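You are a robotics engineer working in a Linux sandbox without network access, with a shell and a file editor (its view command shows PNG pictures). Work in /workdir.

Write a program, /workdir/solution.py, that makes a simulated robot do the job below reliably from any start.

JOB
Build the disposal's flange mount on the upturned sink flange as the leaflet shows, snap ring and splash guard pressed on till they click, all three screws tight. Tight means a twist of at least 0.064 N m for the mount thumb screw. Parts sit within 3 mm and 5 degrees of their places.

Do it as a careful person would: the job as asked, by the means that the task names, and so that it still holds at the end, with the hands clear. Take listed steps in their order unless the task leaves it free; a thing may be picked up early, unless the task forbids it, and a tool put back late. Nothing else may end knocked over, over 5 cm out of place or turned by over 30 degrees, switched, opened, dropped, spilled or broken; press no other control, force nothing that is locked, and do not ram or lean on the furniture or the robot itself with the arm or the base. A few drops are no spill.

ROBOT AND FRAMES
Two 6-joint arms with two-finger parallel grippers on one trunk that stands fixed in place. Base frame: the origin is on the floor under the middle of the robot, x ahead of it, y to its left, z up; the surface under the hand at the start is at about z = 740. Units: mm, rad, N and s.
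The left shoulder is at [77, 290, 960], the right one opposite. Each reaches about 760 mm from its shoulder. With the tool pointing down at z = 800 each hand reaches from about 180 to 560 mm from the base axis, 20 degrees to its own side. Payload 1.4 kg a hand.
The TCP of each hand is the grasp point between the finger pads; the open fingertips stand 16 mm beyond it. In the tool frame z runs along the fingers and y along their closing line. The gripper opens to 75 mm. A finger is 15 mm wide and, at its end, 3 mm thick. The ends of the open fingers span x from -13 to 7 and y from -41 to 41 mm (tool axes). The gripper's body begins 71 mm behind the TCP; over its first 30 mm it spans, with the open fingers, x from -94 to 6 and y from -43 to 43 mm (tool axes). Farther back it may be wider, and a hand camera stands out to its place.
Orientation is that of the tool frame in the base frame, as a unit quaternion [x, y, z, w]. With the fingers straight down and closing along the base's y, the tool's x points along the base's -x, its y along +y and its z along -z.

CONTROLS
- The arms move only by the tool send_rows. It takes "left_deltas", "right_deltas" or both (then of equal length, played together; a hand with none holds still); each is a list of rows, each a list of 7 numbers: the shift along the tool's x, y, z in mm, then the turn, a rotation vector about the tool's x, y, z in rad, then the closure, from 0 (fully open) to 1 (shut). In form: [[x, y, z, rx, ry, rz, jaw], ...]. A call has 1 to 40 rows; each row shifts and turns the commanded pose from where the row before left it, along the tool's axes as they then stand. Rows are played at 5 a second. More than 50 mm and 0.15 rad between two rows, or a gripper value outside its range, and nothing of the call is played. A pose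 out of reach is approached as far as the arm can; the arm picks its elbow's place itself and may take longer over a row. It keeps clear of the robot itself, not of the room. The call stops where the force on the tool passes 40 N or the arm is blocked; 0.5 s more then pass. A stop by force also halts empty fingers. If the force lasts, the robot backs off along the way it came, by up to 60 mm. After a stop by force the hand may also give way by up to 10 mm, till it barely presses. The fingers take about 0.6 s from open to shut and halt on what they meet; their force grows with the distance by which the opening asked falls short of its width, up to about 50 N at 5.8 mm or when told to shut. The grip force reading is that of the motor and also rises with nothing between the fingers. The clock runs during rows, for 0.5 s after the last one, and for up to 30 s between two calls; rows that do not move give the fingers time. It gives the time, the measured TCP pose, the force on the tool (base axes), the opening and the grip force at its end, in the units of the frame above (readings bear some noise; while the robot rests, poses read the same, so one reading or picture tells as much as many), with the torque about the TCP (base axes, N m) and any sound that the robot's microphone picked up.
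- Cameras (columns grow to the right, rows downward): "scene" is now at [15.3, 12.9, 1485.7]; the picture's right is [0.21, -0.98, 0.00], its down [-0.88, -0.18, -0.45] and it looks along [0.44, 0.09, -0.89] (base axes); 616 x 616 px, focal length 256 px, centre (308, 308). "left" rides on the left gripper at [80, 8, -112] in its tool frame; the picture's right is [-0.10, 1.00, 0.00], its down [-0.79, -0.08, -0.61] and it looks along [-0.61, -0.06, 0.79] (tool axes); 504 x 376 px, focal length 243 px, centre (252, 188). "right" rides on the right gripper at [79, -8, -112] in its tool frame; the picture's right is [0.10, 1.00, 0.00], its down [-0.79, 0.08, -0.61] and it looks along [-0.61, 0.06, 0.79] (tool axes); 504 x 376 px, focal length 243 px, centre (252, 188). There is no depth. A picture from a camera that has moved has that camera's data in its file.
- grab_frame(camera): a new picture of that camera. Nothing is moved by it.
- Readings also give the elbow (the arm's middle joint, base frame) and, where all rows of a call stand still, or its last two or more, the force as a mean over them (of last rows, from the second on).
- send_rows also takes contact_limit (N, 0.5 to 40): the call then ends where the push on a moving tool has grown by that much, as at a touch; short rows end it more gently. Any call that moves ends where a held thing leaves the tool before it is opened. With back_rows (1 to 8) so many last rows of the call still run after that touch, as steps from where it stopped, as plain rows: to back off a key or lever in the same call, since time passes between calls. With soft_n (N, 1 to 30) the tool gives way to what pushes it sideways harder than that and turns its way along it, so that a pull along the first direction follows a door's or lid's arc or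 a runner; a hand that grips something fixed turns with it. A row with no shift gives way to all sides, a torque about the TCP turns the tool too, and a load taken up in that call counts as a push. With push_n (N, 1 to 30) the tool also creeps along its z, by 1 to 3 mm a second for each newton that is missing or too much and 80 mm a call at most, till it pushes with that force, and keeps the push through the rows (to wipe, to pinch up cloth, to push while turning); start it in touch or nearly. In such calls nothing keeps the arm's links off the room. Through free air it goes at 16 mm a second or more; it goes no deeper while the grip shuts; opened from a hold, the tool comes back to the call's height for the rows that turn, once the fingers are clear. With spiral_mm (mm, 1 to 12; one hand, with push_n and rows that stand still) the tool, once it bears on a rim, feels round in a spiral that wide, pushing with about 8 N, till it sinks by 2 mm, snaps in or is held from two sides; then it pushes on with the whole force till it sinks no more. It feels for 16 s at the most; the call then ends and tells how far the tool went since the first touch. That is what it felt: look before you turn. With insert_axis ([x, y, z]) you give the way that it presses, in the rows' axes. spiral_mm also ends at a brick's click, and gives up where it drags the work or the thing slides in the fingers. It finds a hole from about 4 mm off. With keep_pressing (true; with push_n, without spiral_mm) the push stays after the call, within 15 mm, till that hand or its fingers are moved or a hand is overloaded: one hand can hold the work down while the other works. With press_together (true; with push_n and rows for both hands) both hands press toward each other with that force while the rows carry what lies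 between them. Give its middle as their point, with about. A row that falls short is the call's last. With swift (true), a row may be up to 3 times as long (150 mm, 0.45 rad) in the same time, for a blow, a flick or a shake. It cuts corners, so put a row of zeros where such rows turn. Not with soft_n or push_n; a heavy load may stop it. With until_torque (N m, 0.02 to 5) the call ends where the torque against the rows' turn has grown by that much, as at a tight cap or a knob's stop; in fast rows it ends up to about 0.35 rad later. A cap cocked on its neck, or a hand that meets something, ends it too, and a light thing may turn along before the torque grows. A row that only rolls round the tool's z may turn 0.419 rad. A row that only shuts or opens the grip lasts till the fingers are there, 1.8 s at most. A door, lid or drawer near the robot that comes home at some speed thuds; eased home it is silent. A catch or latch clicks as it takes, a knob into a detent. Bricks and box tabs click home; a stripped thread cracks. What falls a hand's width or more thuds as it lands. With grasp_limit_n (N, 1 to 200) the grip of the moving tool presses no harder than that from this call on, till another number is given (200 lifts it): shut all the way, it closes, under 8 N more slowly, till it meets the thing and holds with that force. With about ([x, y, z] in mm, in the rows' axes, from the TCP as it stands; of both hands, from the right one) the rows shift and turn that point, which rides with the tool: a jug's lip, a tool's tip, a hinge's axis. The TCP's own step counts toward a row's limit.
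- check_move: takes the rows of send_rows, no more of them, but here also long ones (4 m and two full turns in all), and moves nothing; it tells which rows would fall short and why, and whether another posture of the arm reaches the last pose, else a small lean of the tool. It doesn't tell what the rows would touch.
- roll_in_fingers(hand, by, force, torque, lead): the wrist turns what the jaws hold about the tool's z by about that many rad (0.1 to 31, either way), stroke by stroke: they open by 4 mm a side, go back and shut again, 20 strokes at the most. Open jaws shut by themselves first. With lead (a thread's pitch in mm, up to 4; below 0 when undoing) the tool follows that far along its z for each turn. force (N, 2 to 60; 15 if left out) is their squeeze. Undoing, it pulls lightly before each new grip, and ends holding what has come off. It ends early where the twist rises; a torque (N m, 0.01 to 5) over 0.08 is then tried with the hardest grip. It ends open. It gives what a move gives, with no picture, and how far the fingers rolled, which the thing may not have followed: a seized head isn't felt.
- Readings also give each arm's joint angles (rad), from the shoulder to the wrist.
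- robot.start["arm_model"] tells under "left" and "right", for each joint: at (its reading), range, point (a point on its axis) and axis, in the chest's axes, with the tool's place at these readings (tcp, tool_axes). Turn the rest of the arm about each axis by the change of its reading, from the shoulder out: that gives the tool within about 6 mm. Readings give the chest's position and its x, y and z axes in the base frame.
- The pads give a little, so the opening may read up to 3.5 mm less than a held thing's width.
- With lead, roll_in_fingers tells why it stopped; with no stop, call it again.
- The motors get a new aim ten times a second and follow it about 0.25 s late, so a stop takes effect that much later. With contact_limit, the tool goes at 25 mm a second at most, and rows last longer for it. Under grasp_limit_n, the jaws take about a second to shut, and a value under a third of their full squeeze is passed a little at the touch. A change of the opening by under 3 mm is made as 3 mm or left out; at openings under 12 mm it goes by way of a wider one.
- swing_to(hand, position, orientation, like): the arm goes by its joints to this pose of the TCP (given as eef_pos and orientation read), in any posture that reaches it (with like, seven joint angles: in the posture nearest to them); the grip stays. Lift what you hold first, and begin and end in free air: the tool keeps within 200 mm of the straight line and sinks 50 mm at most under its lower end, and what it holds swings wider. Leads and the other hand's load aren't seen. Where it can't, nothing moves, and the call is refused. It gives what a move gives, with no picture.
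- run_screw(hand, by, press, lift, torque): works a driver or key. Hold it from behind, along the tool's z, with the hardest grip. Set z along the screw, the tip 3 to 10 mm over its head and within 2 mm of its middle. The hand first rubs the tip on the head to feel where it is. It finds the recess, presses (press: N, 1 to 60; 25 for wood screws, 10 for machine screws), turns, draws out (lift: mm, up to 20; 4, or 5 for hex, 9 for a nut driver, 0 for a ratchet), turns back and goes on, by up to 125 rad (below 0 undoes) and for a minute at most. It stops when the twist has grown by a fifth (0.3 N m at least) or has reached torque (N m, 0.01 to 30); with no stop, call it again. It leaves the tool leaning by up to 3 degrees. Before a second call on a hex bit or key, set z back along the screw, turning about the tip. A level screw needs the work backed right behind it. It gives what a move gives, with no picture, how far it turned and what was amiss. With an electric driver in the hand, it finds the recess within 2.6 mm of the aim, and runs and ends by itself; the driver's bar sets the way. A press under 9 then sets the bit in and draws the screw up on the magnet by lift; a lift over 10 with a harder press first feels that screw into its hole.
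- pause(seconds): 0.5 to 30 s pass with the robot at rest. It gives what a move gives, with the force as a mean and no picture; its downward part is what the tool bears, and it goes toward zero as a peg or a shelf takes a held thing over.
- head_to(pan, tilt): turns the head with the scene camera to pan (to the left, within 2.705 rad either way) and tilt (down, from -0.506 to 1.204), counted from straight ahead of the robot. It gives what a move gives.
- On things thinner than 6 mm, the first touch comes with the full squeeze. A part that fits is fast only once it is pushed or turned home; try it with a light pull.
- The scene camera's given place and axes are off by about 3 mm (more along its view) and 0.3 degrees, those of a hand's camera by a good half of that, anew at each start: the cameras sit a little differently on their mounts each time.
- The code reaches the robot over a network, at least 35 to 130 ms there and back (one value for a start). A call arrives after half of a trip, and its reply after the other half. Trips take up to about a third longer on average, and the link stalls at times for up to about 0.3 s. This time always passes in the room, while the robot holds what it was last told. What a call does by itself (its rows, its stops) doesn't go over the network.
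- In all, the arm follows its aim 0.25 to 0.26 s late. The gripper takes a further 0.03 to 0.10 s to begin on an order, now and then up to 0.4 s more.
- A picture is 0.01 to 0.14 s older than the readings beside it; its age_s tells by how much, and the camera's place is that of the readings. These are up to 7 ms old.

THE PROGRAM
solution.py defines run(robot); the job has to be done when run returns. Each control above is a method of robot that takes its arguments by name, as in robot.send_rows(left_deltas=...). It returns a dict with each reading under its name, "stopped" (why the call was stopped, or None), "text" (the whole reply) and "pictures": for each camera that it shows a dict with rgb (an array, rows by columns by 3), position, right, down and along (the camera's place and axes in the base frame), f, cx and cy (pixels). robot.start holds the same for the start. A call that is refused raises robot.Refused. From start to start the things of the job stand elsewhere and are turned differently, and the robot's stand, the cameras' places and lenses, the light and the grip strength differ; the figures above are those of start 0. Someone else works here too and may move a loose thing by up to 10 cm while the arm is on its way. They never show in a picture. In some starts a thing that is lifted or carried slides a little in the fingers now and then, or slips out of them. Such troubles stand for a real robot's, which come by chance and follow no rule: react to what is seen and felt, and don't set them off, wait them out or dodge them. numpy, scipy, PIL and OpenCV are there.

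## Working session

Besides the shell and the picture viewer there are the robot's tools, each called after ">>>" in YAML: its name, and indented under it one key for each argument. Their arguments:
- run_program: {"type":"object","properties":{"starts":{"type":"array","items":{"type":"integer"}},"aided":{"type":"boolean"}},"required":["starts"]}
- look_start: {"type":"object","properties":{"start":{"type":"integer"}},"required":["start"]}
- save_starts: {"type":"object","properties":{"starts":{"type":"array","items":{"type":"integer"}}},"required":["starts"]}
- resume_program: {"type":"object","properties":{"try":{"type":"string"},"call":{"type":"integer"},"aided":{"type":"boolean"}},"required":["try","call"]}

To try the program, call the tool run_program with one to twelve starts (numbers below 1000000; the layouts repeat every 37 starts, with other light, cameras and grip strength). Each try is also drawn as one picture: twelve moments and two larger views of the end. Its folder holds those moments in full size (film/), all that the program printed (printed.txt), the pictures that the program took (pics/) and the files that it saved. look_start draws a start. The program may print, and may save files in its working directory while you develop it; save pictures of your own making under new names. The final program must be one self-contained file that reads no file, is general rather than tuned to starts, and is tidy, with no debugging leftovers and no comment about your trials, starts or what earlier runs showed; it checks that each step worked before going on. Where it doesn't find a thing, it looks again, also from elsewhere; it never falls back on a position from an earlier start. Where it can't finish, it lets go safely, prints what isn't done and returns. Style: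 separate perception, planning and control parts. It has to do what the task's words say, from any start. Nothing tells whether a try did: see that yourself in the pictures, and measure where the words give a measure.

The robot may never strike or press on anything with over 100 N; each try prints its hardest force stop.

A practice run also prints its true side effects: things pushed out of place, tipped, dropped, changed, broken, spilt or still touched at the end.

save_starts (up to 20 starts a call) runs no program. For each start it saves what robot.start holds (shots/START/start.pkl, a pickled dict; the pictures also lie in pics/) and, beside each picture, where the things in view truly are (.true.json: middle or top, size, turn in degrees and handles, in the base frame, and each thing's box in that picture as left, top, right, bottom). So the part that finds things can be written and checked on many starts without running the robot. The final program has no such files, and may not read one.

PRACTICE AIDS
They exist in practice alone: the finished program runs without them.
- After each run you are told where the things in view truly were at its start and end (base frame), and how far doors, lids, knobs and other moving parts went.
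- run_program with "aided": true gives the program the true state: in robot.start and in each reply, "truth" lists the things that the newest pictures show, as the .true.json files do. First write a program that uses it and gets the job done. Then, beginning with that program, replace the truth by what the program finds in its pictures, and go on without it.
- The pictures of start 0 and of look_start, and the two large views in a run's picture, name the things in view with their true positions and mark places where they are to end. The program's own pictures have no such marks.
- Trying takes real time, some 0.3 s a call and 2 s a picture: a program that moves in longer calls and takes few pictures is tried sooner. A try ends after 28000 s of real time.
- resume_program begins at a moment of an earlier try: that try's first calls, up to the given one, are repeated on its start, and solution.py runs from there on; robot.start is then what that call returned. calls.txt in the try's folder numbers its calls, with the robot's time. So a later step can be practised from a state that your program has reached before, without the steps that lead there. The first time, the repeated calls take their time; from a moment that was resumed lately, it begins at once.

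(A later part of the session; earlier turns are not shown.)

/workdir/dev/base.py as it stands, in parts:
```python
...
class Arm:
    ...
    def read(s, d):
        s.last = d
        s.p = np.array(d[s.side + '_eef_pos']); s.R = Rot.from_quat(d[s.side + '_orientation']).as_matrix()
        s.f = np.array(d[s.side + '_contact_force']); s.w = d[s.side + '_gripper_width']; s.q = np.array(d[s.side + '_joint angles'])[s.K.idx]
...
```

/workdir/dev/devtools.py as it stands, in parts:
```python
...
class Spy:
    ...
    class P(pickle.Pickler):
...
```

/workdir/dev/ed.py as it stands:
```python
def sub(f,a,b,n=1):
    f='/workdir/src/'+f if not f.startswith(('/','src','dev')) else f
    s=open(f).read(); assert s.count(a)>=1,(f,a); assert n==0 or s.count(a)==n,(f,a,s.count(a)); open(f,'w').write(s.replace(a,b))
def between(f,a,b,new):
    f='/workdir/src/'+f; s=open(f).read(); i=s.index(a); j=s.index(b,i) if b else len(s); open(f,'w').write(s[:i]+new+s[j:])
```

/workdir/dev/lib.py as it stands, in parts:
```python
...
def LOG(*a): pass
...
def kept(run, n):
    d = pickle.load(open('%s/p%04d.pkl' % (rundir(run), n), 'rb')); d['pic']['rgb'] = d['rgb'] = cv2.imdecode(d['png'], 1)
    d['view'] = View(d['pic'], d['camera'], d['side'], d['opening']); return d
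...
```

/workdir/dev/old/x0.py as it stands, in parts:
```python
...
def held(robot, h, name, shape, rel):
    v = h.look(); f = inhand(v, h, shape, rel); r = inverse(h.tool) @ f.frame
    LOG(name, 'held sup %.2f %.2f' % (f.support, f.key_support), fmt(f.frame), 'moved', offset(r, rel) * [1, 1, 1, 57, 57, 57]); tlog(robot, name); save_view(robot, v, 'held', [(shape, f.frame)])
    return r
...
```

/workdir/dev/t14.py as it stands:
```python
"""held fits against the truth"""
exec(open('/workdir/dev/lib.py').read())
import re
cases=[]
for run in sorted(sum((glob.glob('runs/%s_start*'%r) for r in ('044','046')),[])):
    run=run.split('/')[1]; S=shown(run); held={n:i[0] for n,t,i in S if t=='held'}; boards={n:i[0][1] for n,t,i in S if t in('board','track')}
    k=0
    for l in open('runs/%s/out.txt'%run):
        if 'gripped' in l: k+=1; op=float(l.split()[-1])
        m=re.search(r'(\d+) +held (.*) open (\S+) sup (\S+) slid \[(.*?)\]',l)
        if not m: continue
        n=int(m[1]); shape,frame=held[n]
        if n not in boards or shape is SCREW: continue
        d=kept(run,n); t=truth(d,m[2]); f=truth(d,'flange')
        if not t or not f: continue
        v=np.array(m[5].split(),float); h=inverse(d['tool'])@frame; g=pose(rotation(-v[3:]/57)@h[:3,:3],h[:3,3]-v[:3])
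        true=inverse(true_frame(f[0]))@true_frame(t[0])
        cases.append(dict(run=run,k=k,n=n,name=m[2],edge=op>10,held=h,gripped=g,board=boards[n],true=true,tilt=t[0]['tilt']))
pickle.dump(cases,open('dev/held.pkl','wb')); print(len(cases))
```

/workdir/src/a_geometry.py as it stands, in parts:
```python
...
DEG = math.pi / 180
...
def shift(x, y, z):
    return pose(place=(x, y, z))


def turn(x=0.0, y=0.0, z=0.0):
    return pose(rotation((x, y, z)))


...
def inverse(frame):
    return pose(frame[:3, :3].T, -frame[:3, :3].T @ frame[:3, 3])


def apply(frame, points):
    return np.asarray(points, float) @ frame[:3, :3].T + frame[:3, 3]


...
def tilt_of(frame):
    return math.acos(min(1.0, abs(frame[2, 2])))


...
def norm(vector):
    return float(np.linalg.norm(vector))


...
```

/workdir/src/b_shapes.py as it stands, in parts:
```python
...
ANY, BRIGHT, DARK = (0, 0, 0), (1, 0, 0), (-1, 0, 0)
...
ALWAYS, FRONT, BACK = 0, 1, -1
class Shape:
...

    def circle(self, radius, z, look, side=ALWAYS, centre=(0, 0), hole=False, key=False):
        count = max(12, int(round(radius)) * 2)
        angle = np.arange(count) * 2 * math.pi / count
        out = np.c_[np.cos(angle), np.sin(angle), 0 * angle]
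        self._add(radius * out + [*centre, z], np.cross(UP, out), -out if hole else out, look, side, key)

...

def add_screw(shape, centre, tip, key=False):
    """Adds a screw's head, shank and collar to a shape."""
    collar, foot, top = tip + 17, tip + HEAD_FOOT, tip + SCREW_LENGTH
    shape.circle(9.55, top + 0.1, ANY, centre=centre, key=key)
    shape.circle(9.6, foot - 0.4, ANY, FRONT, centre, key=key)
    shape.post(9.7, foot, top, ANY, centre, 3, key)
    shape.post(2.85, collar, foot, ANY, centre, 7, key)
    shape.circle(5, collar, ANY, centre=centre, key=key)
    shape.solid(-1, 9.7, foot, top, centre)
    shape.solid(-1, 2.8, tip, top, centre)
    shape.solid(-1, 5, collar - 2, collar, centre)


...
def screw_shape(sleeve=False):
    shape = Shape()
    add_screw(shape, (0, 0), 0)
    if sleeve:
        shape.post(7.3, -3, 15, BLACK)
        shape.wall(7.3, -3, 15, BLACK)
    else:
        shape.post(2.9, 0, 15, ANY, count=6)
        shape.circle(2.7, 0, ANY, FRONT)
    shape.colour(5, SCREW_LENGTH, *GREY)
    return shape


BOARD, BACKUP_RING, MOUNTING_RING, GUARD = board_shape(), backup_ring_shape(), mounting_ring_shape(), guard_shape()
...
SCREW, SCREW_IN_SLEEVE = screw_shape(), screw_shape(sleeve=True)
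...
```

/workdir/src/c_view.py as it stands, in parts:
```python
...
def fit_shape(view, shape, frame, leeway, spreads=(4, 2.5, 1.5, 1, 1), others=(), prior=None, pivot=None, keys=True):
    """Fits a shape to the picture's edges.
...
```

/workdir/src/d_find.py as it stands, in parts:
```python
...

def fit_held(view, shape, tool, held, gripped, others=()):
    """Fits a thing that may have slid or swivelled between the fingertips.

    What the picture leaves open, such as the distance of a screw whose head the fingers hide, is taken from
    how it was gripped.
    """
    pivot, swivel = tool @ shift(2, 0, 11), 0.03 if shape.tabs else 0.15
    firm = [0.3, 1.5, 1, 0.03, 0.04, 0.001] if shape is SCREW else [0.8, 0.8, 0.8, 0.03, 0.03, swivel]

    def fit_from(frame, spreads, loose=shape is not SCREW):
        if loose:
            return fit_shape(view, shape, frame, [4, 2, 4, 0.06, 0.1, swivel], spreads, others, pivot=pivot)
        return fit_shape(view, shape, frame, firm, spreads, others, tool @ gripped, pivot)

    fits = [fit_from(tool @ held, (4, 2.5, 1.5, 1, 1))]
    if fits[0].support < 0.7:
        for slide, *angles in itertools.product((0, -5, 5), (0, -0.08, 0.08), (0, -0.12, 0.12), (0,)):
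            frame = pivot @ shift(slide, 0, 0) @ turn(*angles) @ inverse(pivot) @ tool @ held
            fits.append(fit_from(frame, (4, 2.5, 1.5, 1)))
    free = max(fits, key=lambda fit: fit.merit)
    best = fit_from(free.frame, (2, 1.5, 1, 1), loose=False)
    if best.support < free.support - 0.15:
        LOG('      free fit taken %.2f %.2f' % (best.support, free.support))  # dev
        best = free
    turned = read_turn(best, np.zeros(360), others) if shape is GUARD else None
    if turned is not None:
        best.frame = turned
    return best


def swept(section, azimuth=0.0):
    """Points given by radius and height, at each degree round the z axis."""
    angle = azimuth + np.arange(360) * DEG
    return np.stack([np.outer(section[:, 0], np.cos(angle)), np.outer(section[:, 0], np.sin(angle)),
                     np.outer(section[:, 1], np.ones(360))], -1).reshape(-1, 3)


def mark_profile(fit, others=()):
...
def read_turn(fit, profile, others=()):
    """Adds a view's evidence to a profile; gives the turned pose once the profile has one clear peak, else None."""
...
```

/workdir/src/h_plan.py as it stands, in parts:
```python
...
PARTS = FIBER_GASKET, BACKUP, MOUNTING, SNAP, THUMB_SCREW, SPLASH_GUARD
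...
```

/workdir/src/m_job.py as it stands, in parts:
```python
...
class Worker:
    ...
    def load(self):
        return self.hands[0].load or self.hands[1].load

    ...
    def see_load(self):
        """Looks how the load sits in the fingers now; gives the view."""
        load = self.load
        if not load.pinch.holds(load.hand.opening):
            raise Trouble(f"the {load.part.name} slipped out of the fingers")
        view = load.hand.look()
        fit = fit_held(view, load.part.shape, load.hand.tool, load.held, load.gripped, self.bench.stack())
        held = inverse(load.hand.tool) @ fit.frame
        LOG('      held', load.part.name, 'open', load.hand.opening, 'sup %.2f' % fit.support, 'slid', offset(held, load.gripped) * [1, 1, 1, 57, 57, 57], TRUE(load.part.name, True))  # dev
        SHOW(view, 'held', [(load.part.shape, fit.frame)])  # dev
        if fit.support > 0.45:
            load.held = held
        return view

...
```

View /workdir/m.png

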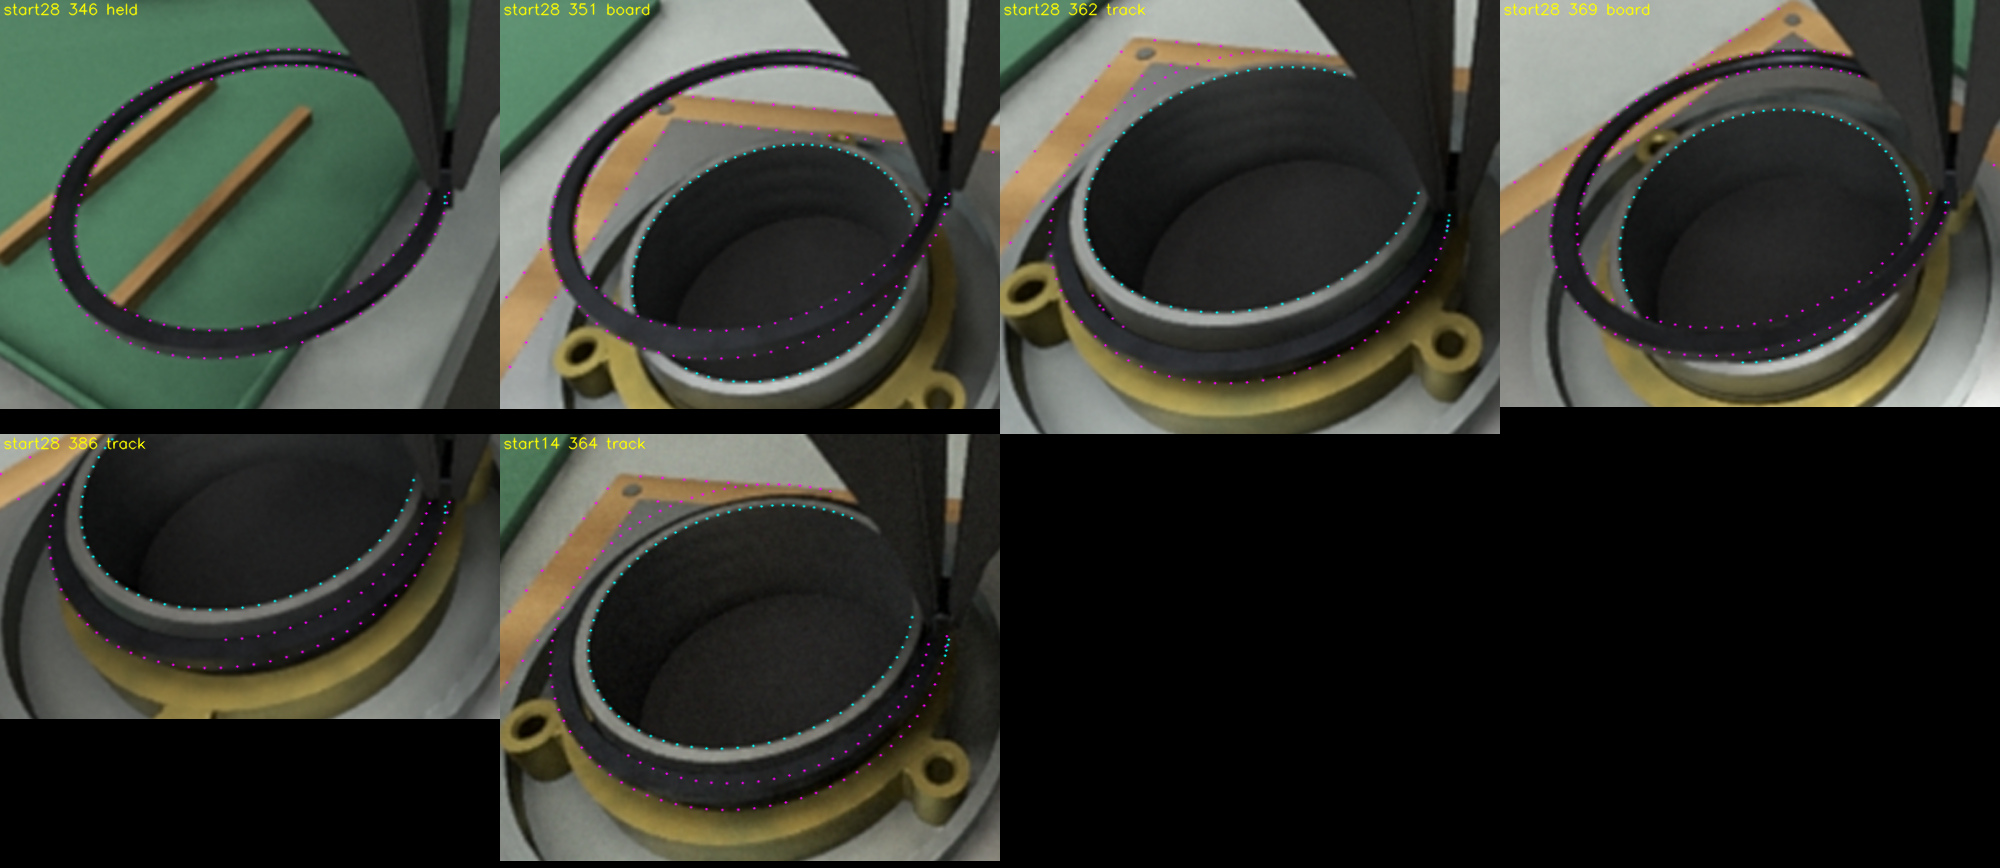

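```bash
cd /workdir; python3 - <<'E'
exec(open('dev/ed.py').read())
between('d_find.py','def fit_held','def swept','''def fit_held(view, shape, tool, held, gripped, others=()):
    """Fits a thing between the fingertips, and tells whether it has slid there since it was gripped.

    What the picture leaves open, such as the distance of a screw, is taken from how it was gripped.
    Only a clearly better fit is believed against that.
    """
    pivot, swivel = tool @ shift(2, 0, 11), 0.001 if shape is SCREW else 0.03 if shape.tabs else 0.15
    firm = [0.3, 1.5, 1, 0.03, 0.04, swivel] if shape is SCREW else [0.8, 0.8, 0.8, 0.03, 0.03, swivel]
    loose = firm if shape is SCREW else [4, 2, 4, 0.06, 0.1, swivel]

    def fit_from(frame, leeway, prior=None, spreads=(4, 2.5, 1.5, 1, 1)):
        return fit_shape(view, shape, frame, leeway, spreads, others, prior, pivot)

    def moved(x, z, roll, pitch):
        return pivot @ shift(x, 0, z) @ turn(roll, pitch) @ inverse(pivot) @ tool @ held

    free, slid = fit_from(tool @ held, loose), False
    if free.support < 0.72:
        if shape is SCREW:
            moves = itertools.product([0], range(0, 13, 3), [0], (0, -0.12, 0.12, -0.25, 0.25, -0.4, 0.4))
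        else:
            moves = itertools.product((0, -5, 5), (0, 7), (0, -0.08, 0.08), (0, -0.12, 0.12))
        free = max([free] + [fit_from(moved(*move), loose) for move in moves], key=lambda fit: fit.merit)
    if shape is SCREW or free.support < 0.6:
        best = fit_from(tool @ held, firm, tool @ gripped)
    else:
        best = fit_from(free.frame, firm, tool @ gripped, (2, 1.5, 1, 1))
    if free.support > max(0.66, best.support + 0.16):
        LOG('      slid: free fit taken %.2f %.2f' % (best.support, free.support))  # dev
        best, slid = free, True
    turned = read_turn(best, np.zeros(360), others) if shape is GUARD else None
    if turned is not None:
        best.frame = turned
    return best, slid


''')
sub('m_job.py','''        fit = fit_held(view,''','''        fit, slid = fit_held(view,''')
sub('m_job.py','''        if fit.support > 0.45:
            load.held = held
''','''        if fit.support > 0.45:
            load.held, load.gripped = held, held if slid else load.gripped
''')
sub('b_shapes.py','''    def circle(self, radius, z, look, side=ALWAYS, centre=(0, 0), hole=False, key=False):
        count = max(12, int(round(radius)) * 2)
''','''    def circle(self, radius, z, look, side=ALWAYS, centre=(0, 0), hole=False, key=False, density=2):
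        count = max(12, int(round(radius)) * density)
''')
sub('b_shapes.py','def add_screw(shape, centre, tip, key=False):','def add_screw(shape, centre, tip, key=False, density=2):')
sub('b_shapes.py','shape.circle(9.55, top + 0.1, ANY, centre=centre, key=key)','shape.circle(9.55, top + 0.1, ANY, centre=centre, key=key, density=density)')
sub('b_shapes.py','    add_screw(shape, (0, 0), 0)','    add_screw(shape, (0, 0), 0, density=2 if sleeve else 6)')
E
sed -i "s/for r in ('044','046')/for r in ('044','046','047')/" dev/t14.py; python3 dev/t14.py; cat dev/t15.py
```

```text
632
exec(open('/workdir/dev/lib.py').read())
cases=pickle.load(open('dev/held.pkl','rb')); P={p.name:p for p in PARTS}; res={}
def variants(c,d):
    shape=P[c['name']].shape; tool=d['tool']; pivot=tool@shift(2,0,11); yield tool@c['held']
    for s,a in ((2,.06),(1,.03),(.5,.03),(.5,.015),(.25,.03),(.25,.008)):
        lee=[s,s,s,a,a,0.03 if shape.tabs else .15]
        yield fit_shape(d['view'],shape,tool@c['held'],lee,(2,1.5,1,1),[(BOARD,c['board'])],prior=tool@c['gripped'],pivot=pivot).frame
seen={}
for c in cases:
    key=(c['run'],c['k']); seen[key]=seen.get(key,0)+1
    if seen[key]>3: continue
    d=kept(c['run'],c['n']); row=[]
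    for F in variants(c,d):
        rel=inverse(c['board'])@F; e=(rel-c['true'])[:3,3]; e=rel[:3,:3].T@e
        row.append([norm(e[:2]),abs(tilt_of(rel)/DEG-c['tilt']),e[2]])
    cam=apply(inverse(c['held']),(80,0,11)); kind='' if not c['edge'] else 'in' if norm(cam[:2])<60 else 'out'
    res.setdefault(c['name']+' '+kind,[]).append(row)
for k,v in sorted(res.items()):
    v=np.array(v); print('%-20s %3d'%(k,len(v)),'xy',np.sqrt((v[...,0]**2).mean(0)),'max',v[...,0].max(0).round(1),'tilt',np.sqrt((v[...,1]**2).mean(0)).round(1))
```

```bash
cd /workdir; cat > dev/t15.py <<'E'
"""replays the held fits"""
exec(open('/workdir/dev/lib.py').read())
from multiprocessing import Pool
cases=pickle.load(open('dev/held.pkl','rb'))+[dict(c,name='thumb screw',edge=False) for c in pickle.load(open('dev/screws.pkl','rb'))]; P={p.name:p for p in PARTS}; res={}
groups={}
for c in cases: groups.setdefault((c['run'],c['k']),[]).append(c)
def one(g):
    out=[]; gripped=g[0]['gripped']; held=g[0]['held'] if g[0]['name']!='thumb screw' else gripped; shape=P[g[0]['name']].shape
    for c in g:
        d=kept(c['run'],c['n']); t=time.time()
        fit,slid=fit_held(d['view'],shape,d['tool'],held,gripped,[(BOARD,c['board'])] if c['board'] is not None else []); t=time.time()-t
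        if fit.support>0.45: held=inverse(d['tool'])@fit.frame; gripped=held if slid else gripped
        if c['true'] is None: continue
        row=[]
        for F in (d['tool']@c['held'],d['tool']@held):
            rel=inverse(c['board'])@F
            e=apply(rel,(0,0,25.5))-c['true'] if shape is SCREW else (rel-c['true'])[:3,3]
            row.append([norm(e[:2]),abs(tilt_of(rel)/DEG-c['tilt']),e[2]])
        out.append((c,row,slid,fit.support,t))
    return out
with Pool(2) as p: R=sum(p.map(one,list(groups.values())),[])
for c,row,slid,sup,t in R:
    if norm(c['true'][:2] if c['name']=='thumb screw' else c['true'][:2,3])<200 and row[0][0]<15: res.setdefault(c['name']+(' edge' if c['edge'] else ''),[]).append(row)
    if slid or abs(row[1][1]-row[0][1])>2 or abs(row[1][0]-row[0][0])>1.5: print(c['run'],c['n'],c['name'],'slid' if slid else '','%.2f'%sup,np.array(row).round(1).tolist())
for k,v in sorted(res.items()):
    v=np.array(v); print('%-20s %3d'%(k,len(v)),'xy',np.sqrt((v[...,0]**2).mean(0)),'max',v[...,0].max(0).round(1),'tilt',np.sqrt((v[...,1]**2).mean(0)).round(1),'max',v[...,1].max(0).round(1),'z',v[...,2].std(0))
print('time max',max(r[4] for r in R))
E
time python3 dev/t15.py
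```

```text
044_start7 151 backup ring  0.94 [[3.1, 0.1, -2.0], [0.3, 0.5, -0.6]]
044_start7 153 backup ring  0.97 [[2.9, 1.1, -1.8], [1.1, 0.0, -0.1]]
046_start1 129 fiber gasket slid 0.78 [[4.0, 3.3, -1.9], [4.0, 3.4, -1.8]]
046_start1 150 fiber gasket  0.83 [[1.6, 1.5, -0.8], [3.6, 2.9, -1.0]]
046_start1 174 fiber gasket  0.83 [[2.4, 1.4, -0.8], [4.3, 2.6, -1.0]]
046_start14 364 snap ring  0.39 [[0.6, 6.2, 0.2], [0.5, 0.7, 0.3]]
046_start20 94 fiber gasket slid 0.80 [[2.9, 1.7, -0.7], [3.0, 1.9, -0.7]]
046_start5 134 fiber gasket  0.72 [[4.4, 2.4, -0.9], [2.8, 1.2, -1.0]]
046_start5 154 fiber gasket  0.70 [[2.2, 1.6, -2.1], [0.5, 0.2, -2.0]]
047_start17 375 snap ring slid 0.69 [[0.6, 1.0, 0.7], [1.2, 6.0, -6.5]]
047_start24 276 snap ring slid 0.81 [[0.7, 0.3, -0.1], [0.3, 0.5, -0.5]]
047_start28 362 snap ring slid 0.72 [[1.0, 7.2, 1.3], [1.9, 3.7, -3.7]]
047_start28 369 snap ring slid 0.71 [[1.5, 0.2, 0.2], [1.3, 0.5, 0.4]]
047_start28 386 snap ring slid 0.67 [[0.7, 0.4, 0.3], [1.6, 6.2, -3.2]]
047_start29 95 fiber gasket slid 0.75 [[8.6, 1.9, 0.7], [5.2, 2.8, -1.1]]
047_start29 109 fiber gasket  0.70 [[5.9, 0.2, -0.3], [2.5, 2.3, -0.4]]
047_start29 121 fiber gasket  0.73 [[5.9, 0.4, -1.1], [2.7, 2.1, -1.2]]
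047_start29 124 fiber gasket  0.81 [[1.7, 0.7, -0.0], [5.1, 2.7, -0.4]]
047_start22 457 thumb screw  0.88 [[1.4, 2.2, 8.0], [0.2, 0.1, 0.7]]
047_start22 467 thumb screw  0.89 [[3.1, 0.2, 8.6], [1.2, 1.1, 0.6]]
047_start22 497 thumb screw slid 0.92 [[8.3, 13.8, 6.8], [2.7, 9.5, -1.7]]
047_start22 500 thumb screw  0.71 [[13.0, 15.8, 5.7], [1.0, 0.2, -1.6]]
047_start22 509 thumb screw  0.96 [[15.2, 26.8, 4.1], [0.7, 1.4, -0.9]]
047_start22 517 thumb screw  0.90 [[13.6, 27.2, 4.3], [1.4, 1.2, -0.8]]
047_start22 523 thumb screw  0.95 [[14.5, 21.7, 5.0], [1.4, 1.9, -0.8]]
047_start22 528 thumb screw  0.88 [[14.6, 29.3, 4.0], [0.5, 2.0, -0.9]]
047_start22 531 thumb screw  0.92 [[13.7, 29.3, 4.9], [1.1, 1.7, -0.7]]
047_start23 350 thumb screw  0.65 [[3.1, 0.6, 0.6], [4.1, 2.9, 1.0]]
047_start23 551 thumb screw  0.74 [[4.2, 1.0, 0.6], [5.3, 4.0, 1.5]]
047_start27 394 thumb screw slid 0.68 [[2.8, 0.6, 0.7], [2.3, 3.2, 1.8]]
backup ring          113 xy [0.84 0.71] max [3.1 1.8] tilt [0.4 0.4] max [1.5 0.9] z [0.43 0.36]
fiber gasket         102 xy [0.78 0.73] max [1.8 1.6] tilt [0.4 0.4] max [1.  0.9] z [0.48 0.43]
fiber gasket edge     41 xy [3.19 2.93] max [8.6 5.2] tilt [2.  2.2] max [3.5 3.7] z [0.87 0.91]
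mounting ring        128 xy [1.51 1.43] max [10.6 10.6] tilt [0.4 0.4] max [1. 1.] z [0.46 0.37]
snap ring             87 xy [1.34 1.27] max [3.2 2.7] tilt [1.2 0.9] max [7.2 6.2] z [0.58 0.77]
snap ring edge        48 xy [1.49 1.53] max [2.5 2.7] tilt [0.7 1.1] max [2.5 6. ] z [0.51 1.13]
splash guard         113 xy [0.9  0.91] max [2.8 3. ] tilt [0.4 0.4] max [0.9 0.9] z [0.53 0.45]
thumb screw          255 xy [2.9  2.12] max [14.6  5.9] tilt [4.  1.6] max [29.3  9.5] z [1.28 0.63]
time max 1.0898361206054688
real	1m45.671s
user	3m12.778s
sys	0m4.960s
```

```bash
cd /workdir; grep -v "settle" runs/047_start16/out.txt | awk '$1>=605 && $1<=680' | cut -c1-250; python3 dev/vm.py 4 f 047_start16 618 623 644 649
```

```text
 605       sway [0.4 0.3 1.8]
 607       found thumb screw sup 0.55 merit 0.55 [649.8 -105.3 746.0 | yaw 0.0 tilt 0.1,0.3] TRUE (312 -74 782 y-81 t0) (310 25 782 y68 t0)
 607    plan right 2.639219122597411 [-4.2 -1.1 56.0 | yaw 15.0 tilt -31.7,-8.5] turned False
 611       sway [-0.2  0.  -0.9]
 613       refit thumb screw sup 0.50 first 0.44 share 1.00 [642.0 -114.9 743.5 | yaw -0.0 tilt -0.3,0.5] TRUE (312 -74 782 y-81 t0) (310 25 782 y68 t0)
 615       sway [-1.9 -1.  -3.1]
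 617       refit thumb screw sup 0.52 first 0.49 share 1.00 [636.9 -108.9 745.6 | yaw -0.0 tilt -0.7,0.9] TRUE (312 -74 782 y-81 t0) (310 25 782 y68 t0)
 623       refit thumb screw sup 0.44 first 0.44 share 1.00 [636.0 -110.1 745.3 | yaw 0.0 tilt -0.3,1.3] TRUE (312 -74 782 y-81 t0) (310 25 782 y68 t0)
 623 TROUBLE the thumb screw is no longer where it was pick
 629       board sup 0.94 merit 0.94 [330.5 -21.5 739.9 | yaw -170.0 tilt 0.1,0.0] TRUE (340 -23 740 y-170 t0)
 629    pull [0. 0. 0.]
 629    lug 330.0 turn 0.0
 629    ring to go 0.0
 629    pull [0. 0. 0.]
 631       sway [0.3 0.  0.7]
 633       found thumb screw sup 0.57 merit 0.57 [638.0 -115.9 744.9 | yaw 0.0 tilt -0.4,-0.7] TRUE (312 -74 782 y-81 t0) (310 25 782 y68 t0)
 633    plan right 2.5 [-4.4 0.0 56.0 | yaw 0.0 tilt -32.9,0.0] turned False
 638       refit thumb screw sup 0.51 first 0.44 share 1.00 [637.5 -114.2 743.0 | yaw 0.0 tilt -0.9,-0.3] TRUE (312 -74 782 y-81 t0) (310 25 782 y68 t0)
 641       refit thumb screw sup 0.53 first 0.37 share 1.00 [641.2 -106.2 742.0 | yaw 0.0 tilt -1.2,-0.0] TRUE (312 -74 782 y-81 t0) (310 25 782 y68 t0)
 649       refit thumb screw sup 0.43 first 0.43 share 1.00 [641.4 -106.1 742.4 | yaw -0.0 tilt -1.3,-0.7] TRUE (312 -74 782 y-81 t0) (310 25 782 y68 t0)
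 649 TROUBLE the thumb screw is no longer where it was pick
 655       board sup 0.94 merit 0.94 [330.6 -21.5 739.7 | yaw -170.0 tilt 0.0,0.0] TRUE (340 -23 740 y-170 t0)
 655    pull [0. 0. 0.]
 655    lug 330.0 turn 0.0
 655    ring to go 0.0
 655    pull [0. 0. 0.]
 657       sway [1.7 0.1 3.5]
 661       sway [0.2 0.  0.5]
 666       found thumb screw sup 0.89 merit 0.89 [246.2 -394.0 749.1 | yaw -0.0 tilt -0.3,0.3] TRUE (257 -394 748 y-87 t0) (312 -74 782 y-81 t0) (310 25 782 y68 t0)
 666    plan right 0.0 [0.0 -1.0 55.5 | yaw -90.0 tilt -0.0,0.0] turned False
 671       refit thumb screw sup 0.78 first 0.78 share 1.00 [247.7 -394.9 747.0 | yaw -0.0 tilt -0.1,-0.2] TRUE (257 -394 748 y-87 t0) (312 -74 782 y-81 t0) (310 25 782 y68 t0)
 674       refit thumb screw sup 0.93 first 0.93 share 1.00 [247.4 -394.3 748.3 | yaw -0.0 tilt -0.2,0.1] TRUE (257 -394 748 y-87 t0) (312 -74 782 y-81 t0) (310 25 782 y68 t0)
 680       refit thumb screw sup 0.92 first 0.92 share 1.00 [247.0 -394.2 748.4 | yaw 0.0 tilt -0.3,0.3] TRUE (257 -394 748 y-87 t0) (312 -74 782 y-81 t0) (310 25 782 y68 t0)
 680    before grip miss [-0.23 -0.38 -0.24]
```

View /workdir/m.png

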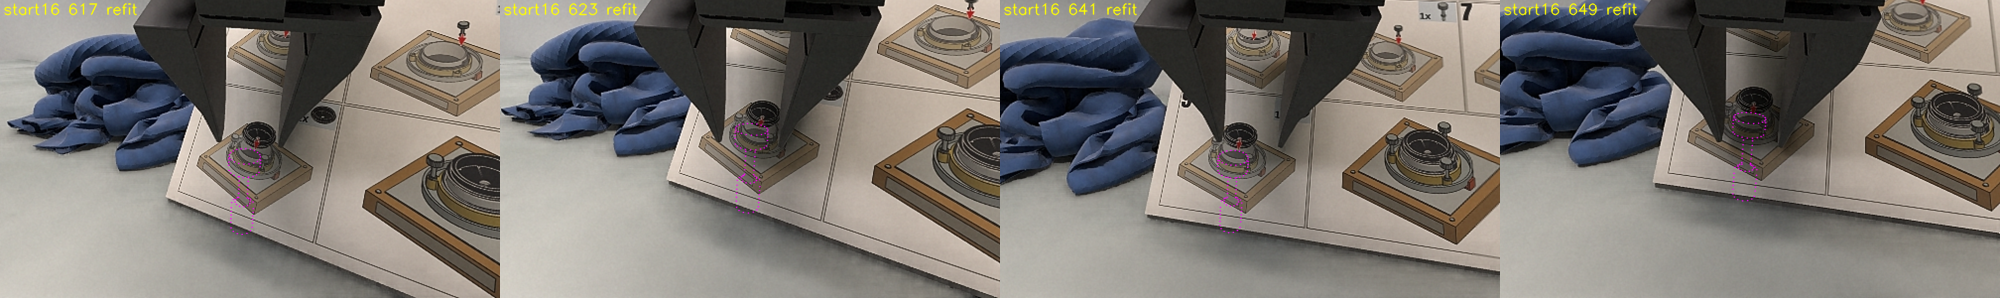

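```bash
cd /workdir; ls; wc -l src/*.py; cat mk.sh; ls runs | tail -20
```

```text
__pycache__
dev
m.png
m2.png
mk.sh
pics
runs
shots
solution.py
src
start0
    90 src/a_geometry.py
   236 src/b_shapes.py
   157 src/c_view.py
   180 src/d_find.py
   133 src/e_bench.py
   154 src/g_arm.py
   323 src/h_plan.py
   210 src/k_hand.py
   297 src/m_job.py
   390 src/n_steps.py
  2170 total
#!/bin/sh
# mk.sh [STOP [RESUME]] : development build
cd /workdir; cat src/[a-y]_*.py dev/devtools.py > solution.py
echo "STOP = ${1:-99}; RESUME = '${2}'" >> solution.py
[ -n "$3" ] && cat "$3" >> solution.py
python3 -m py_compile solution.py && echo built
046_start13
046_start14
046_start15
046_start16
046_start18
046_start20
046_start31
046_start5
047_start16
047_start17
047_start19
047_start21
047_start22
047_start23
047_start24
047_start25
047_start26
047_start27
047_start28
047_start29
```

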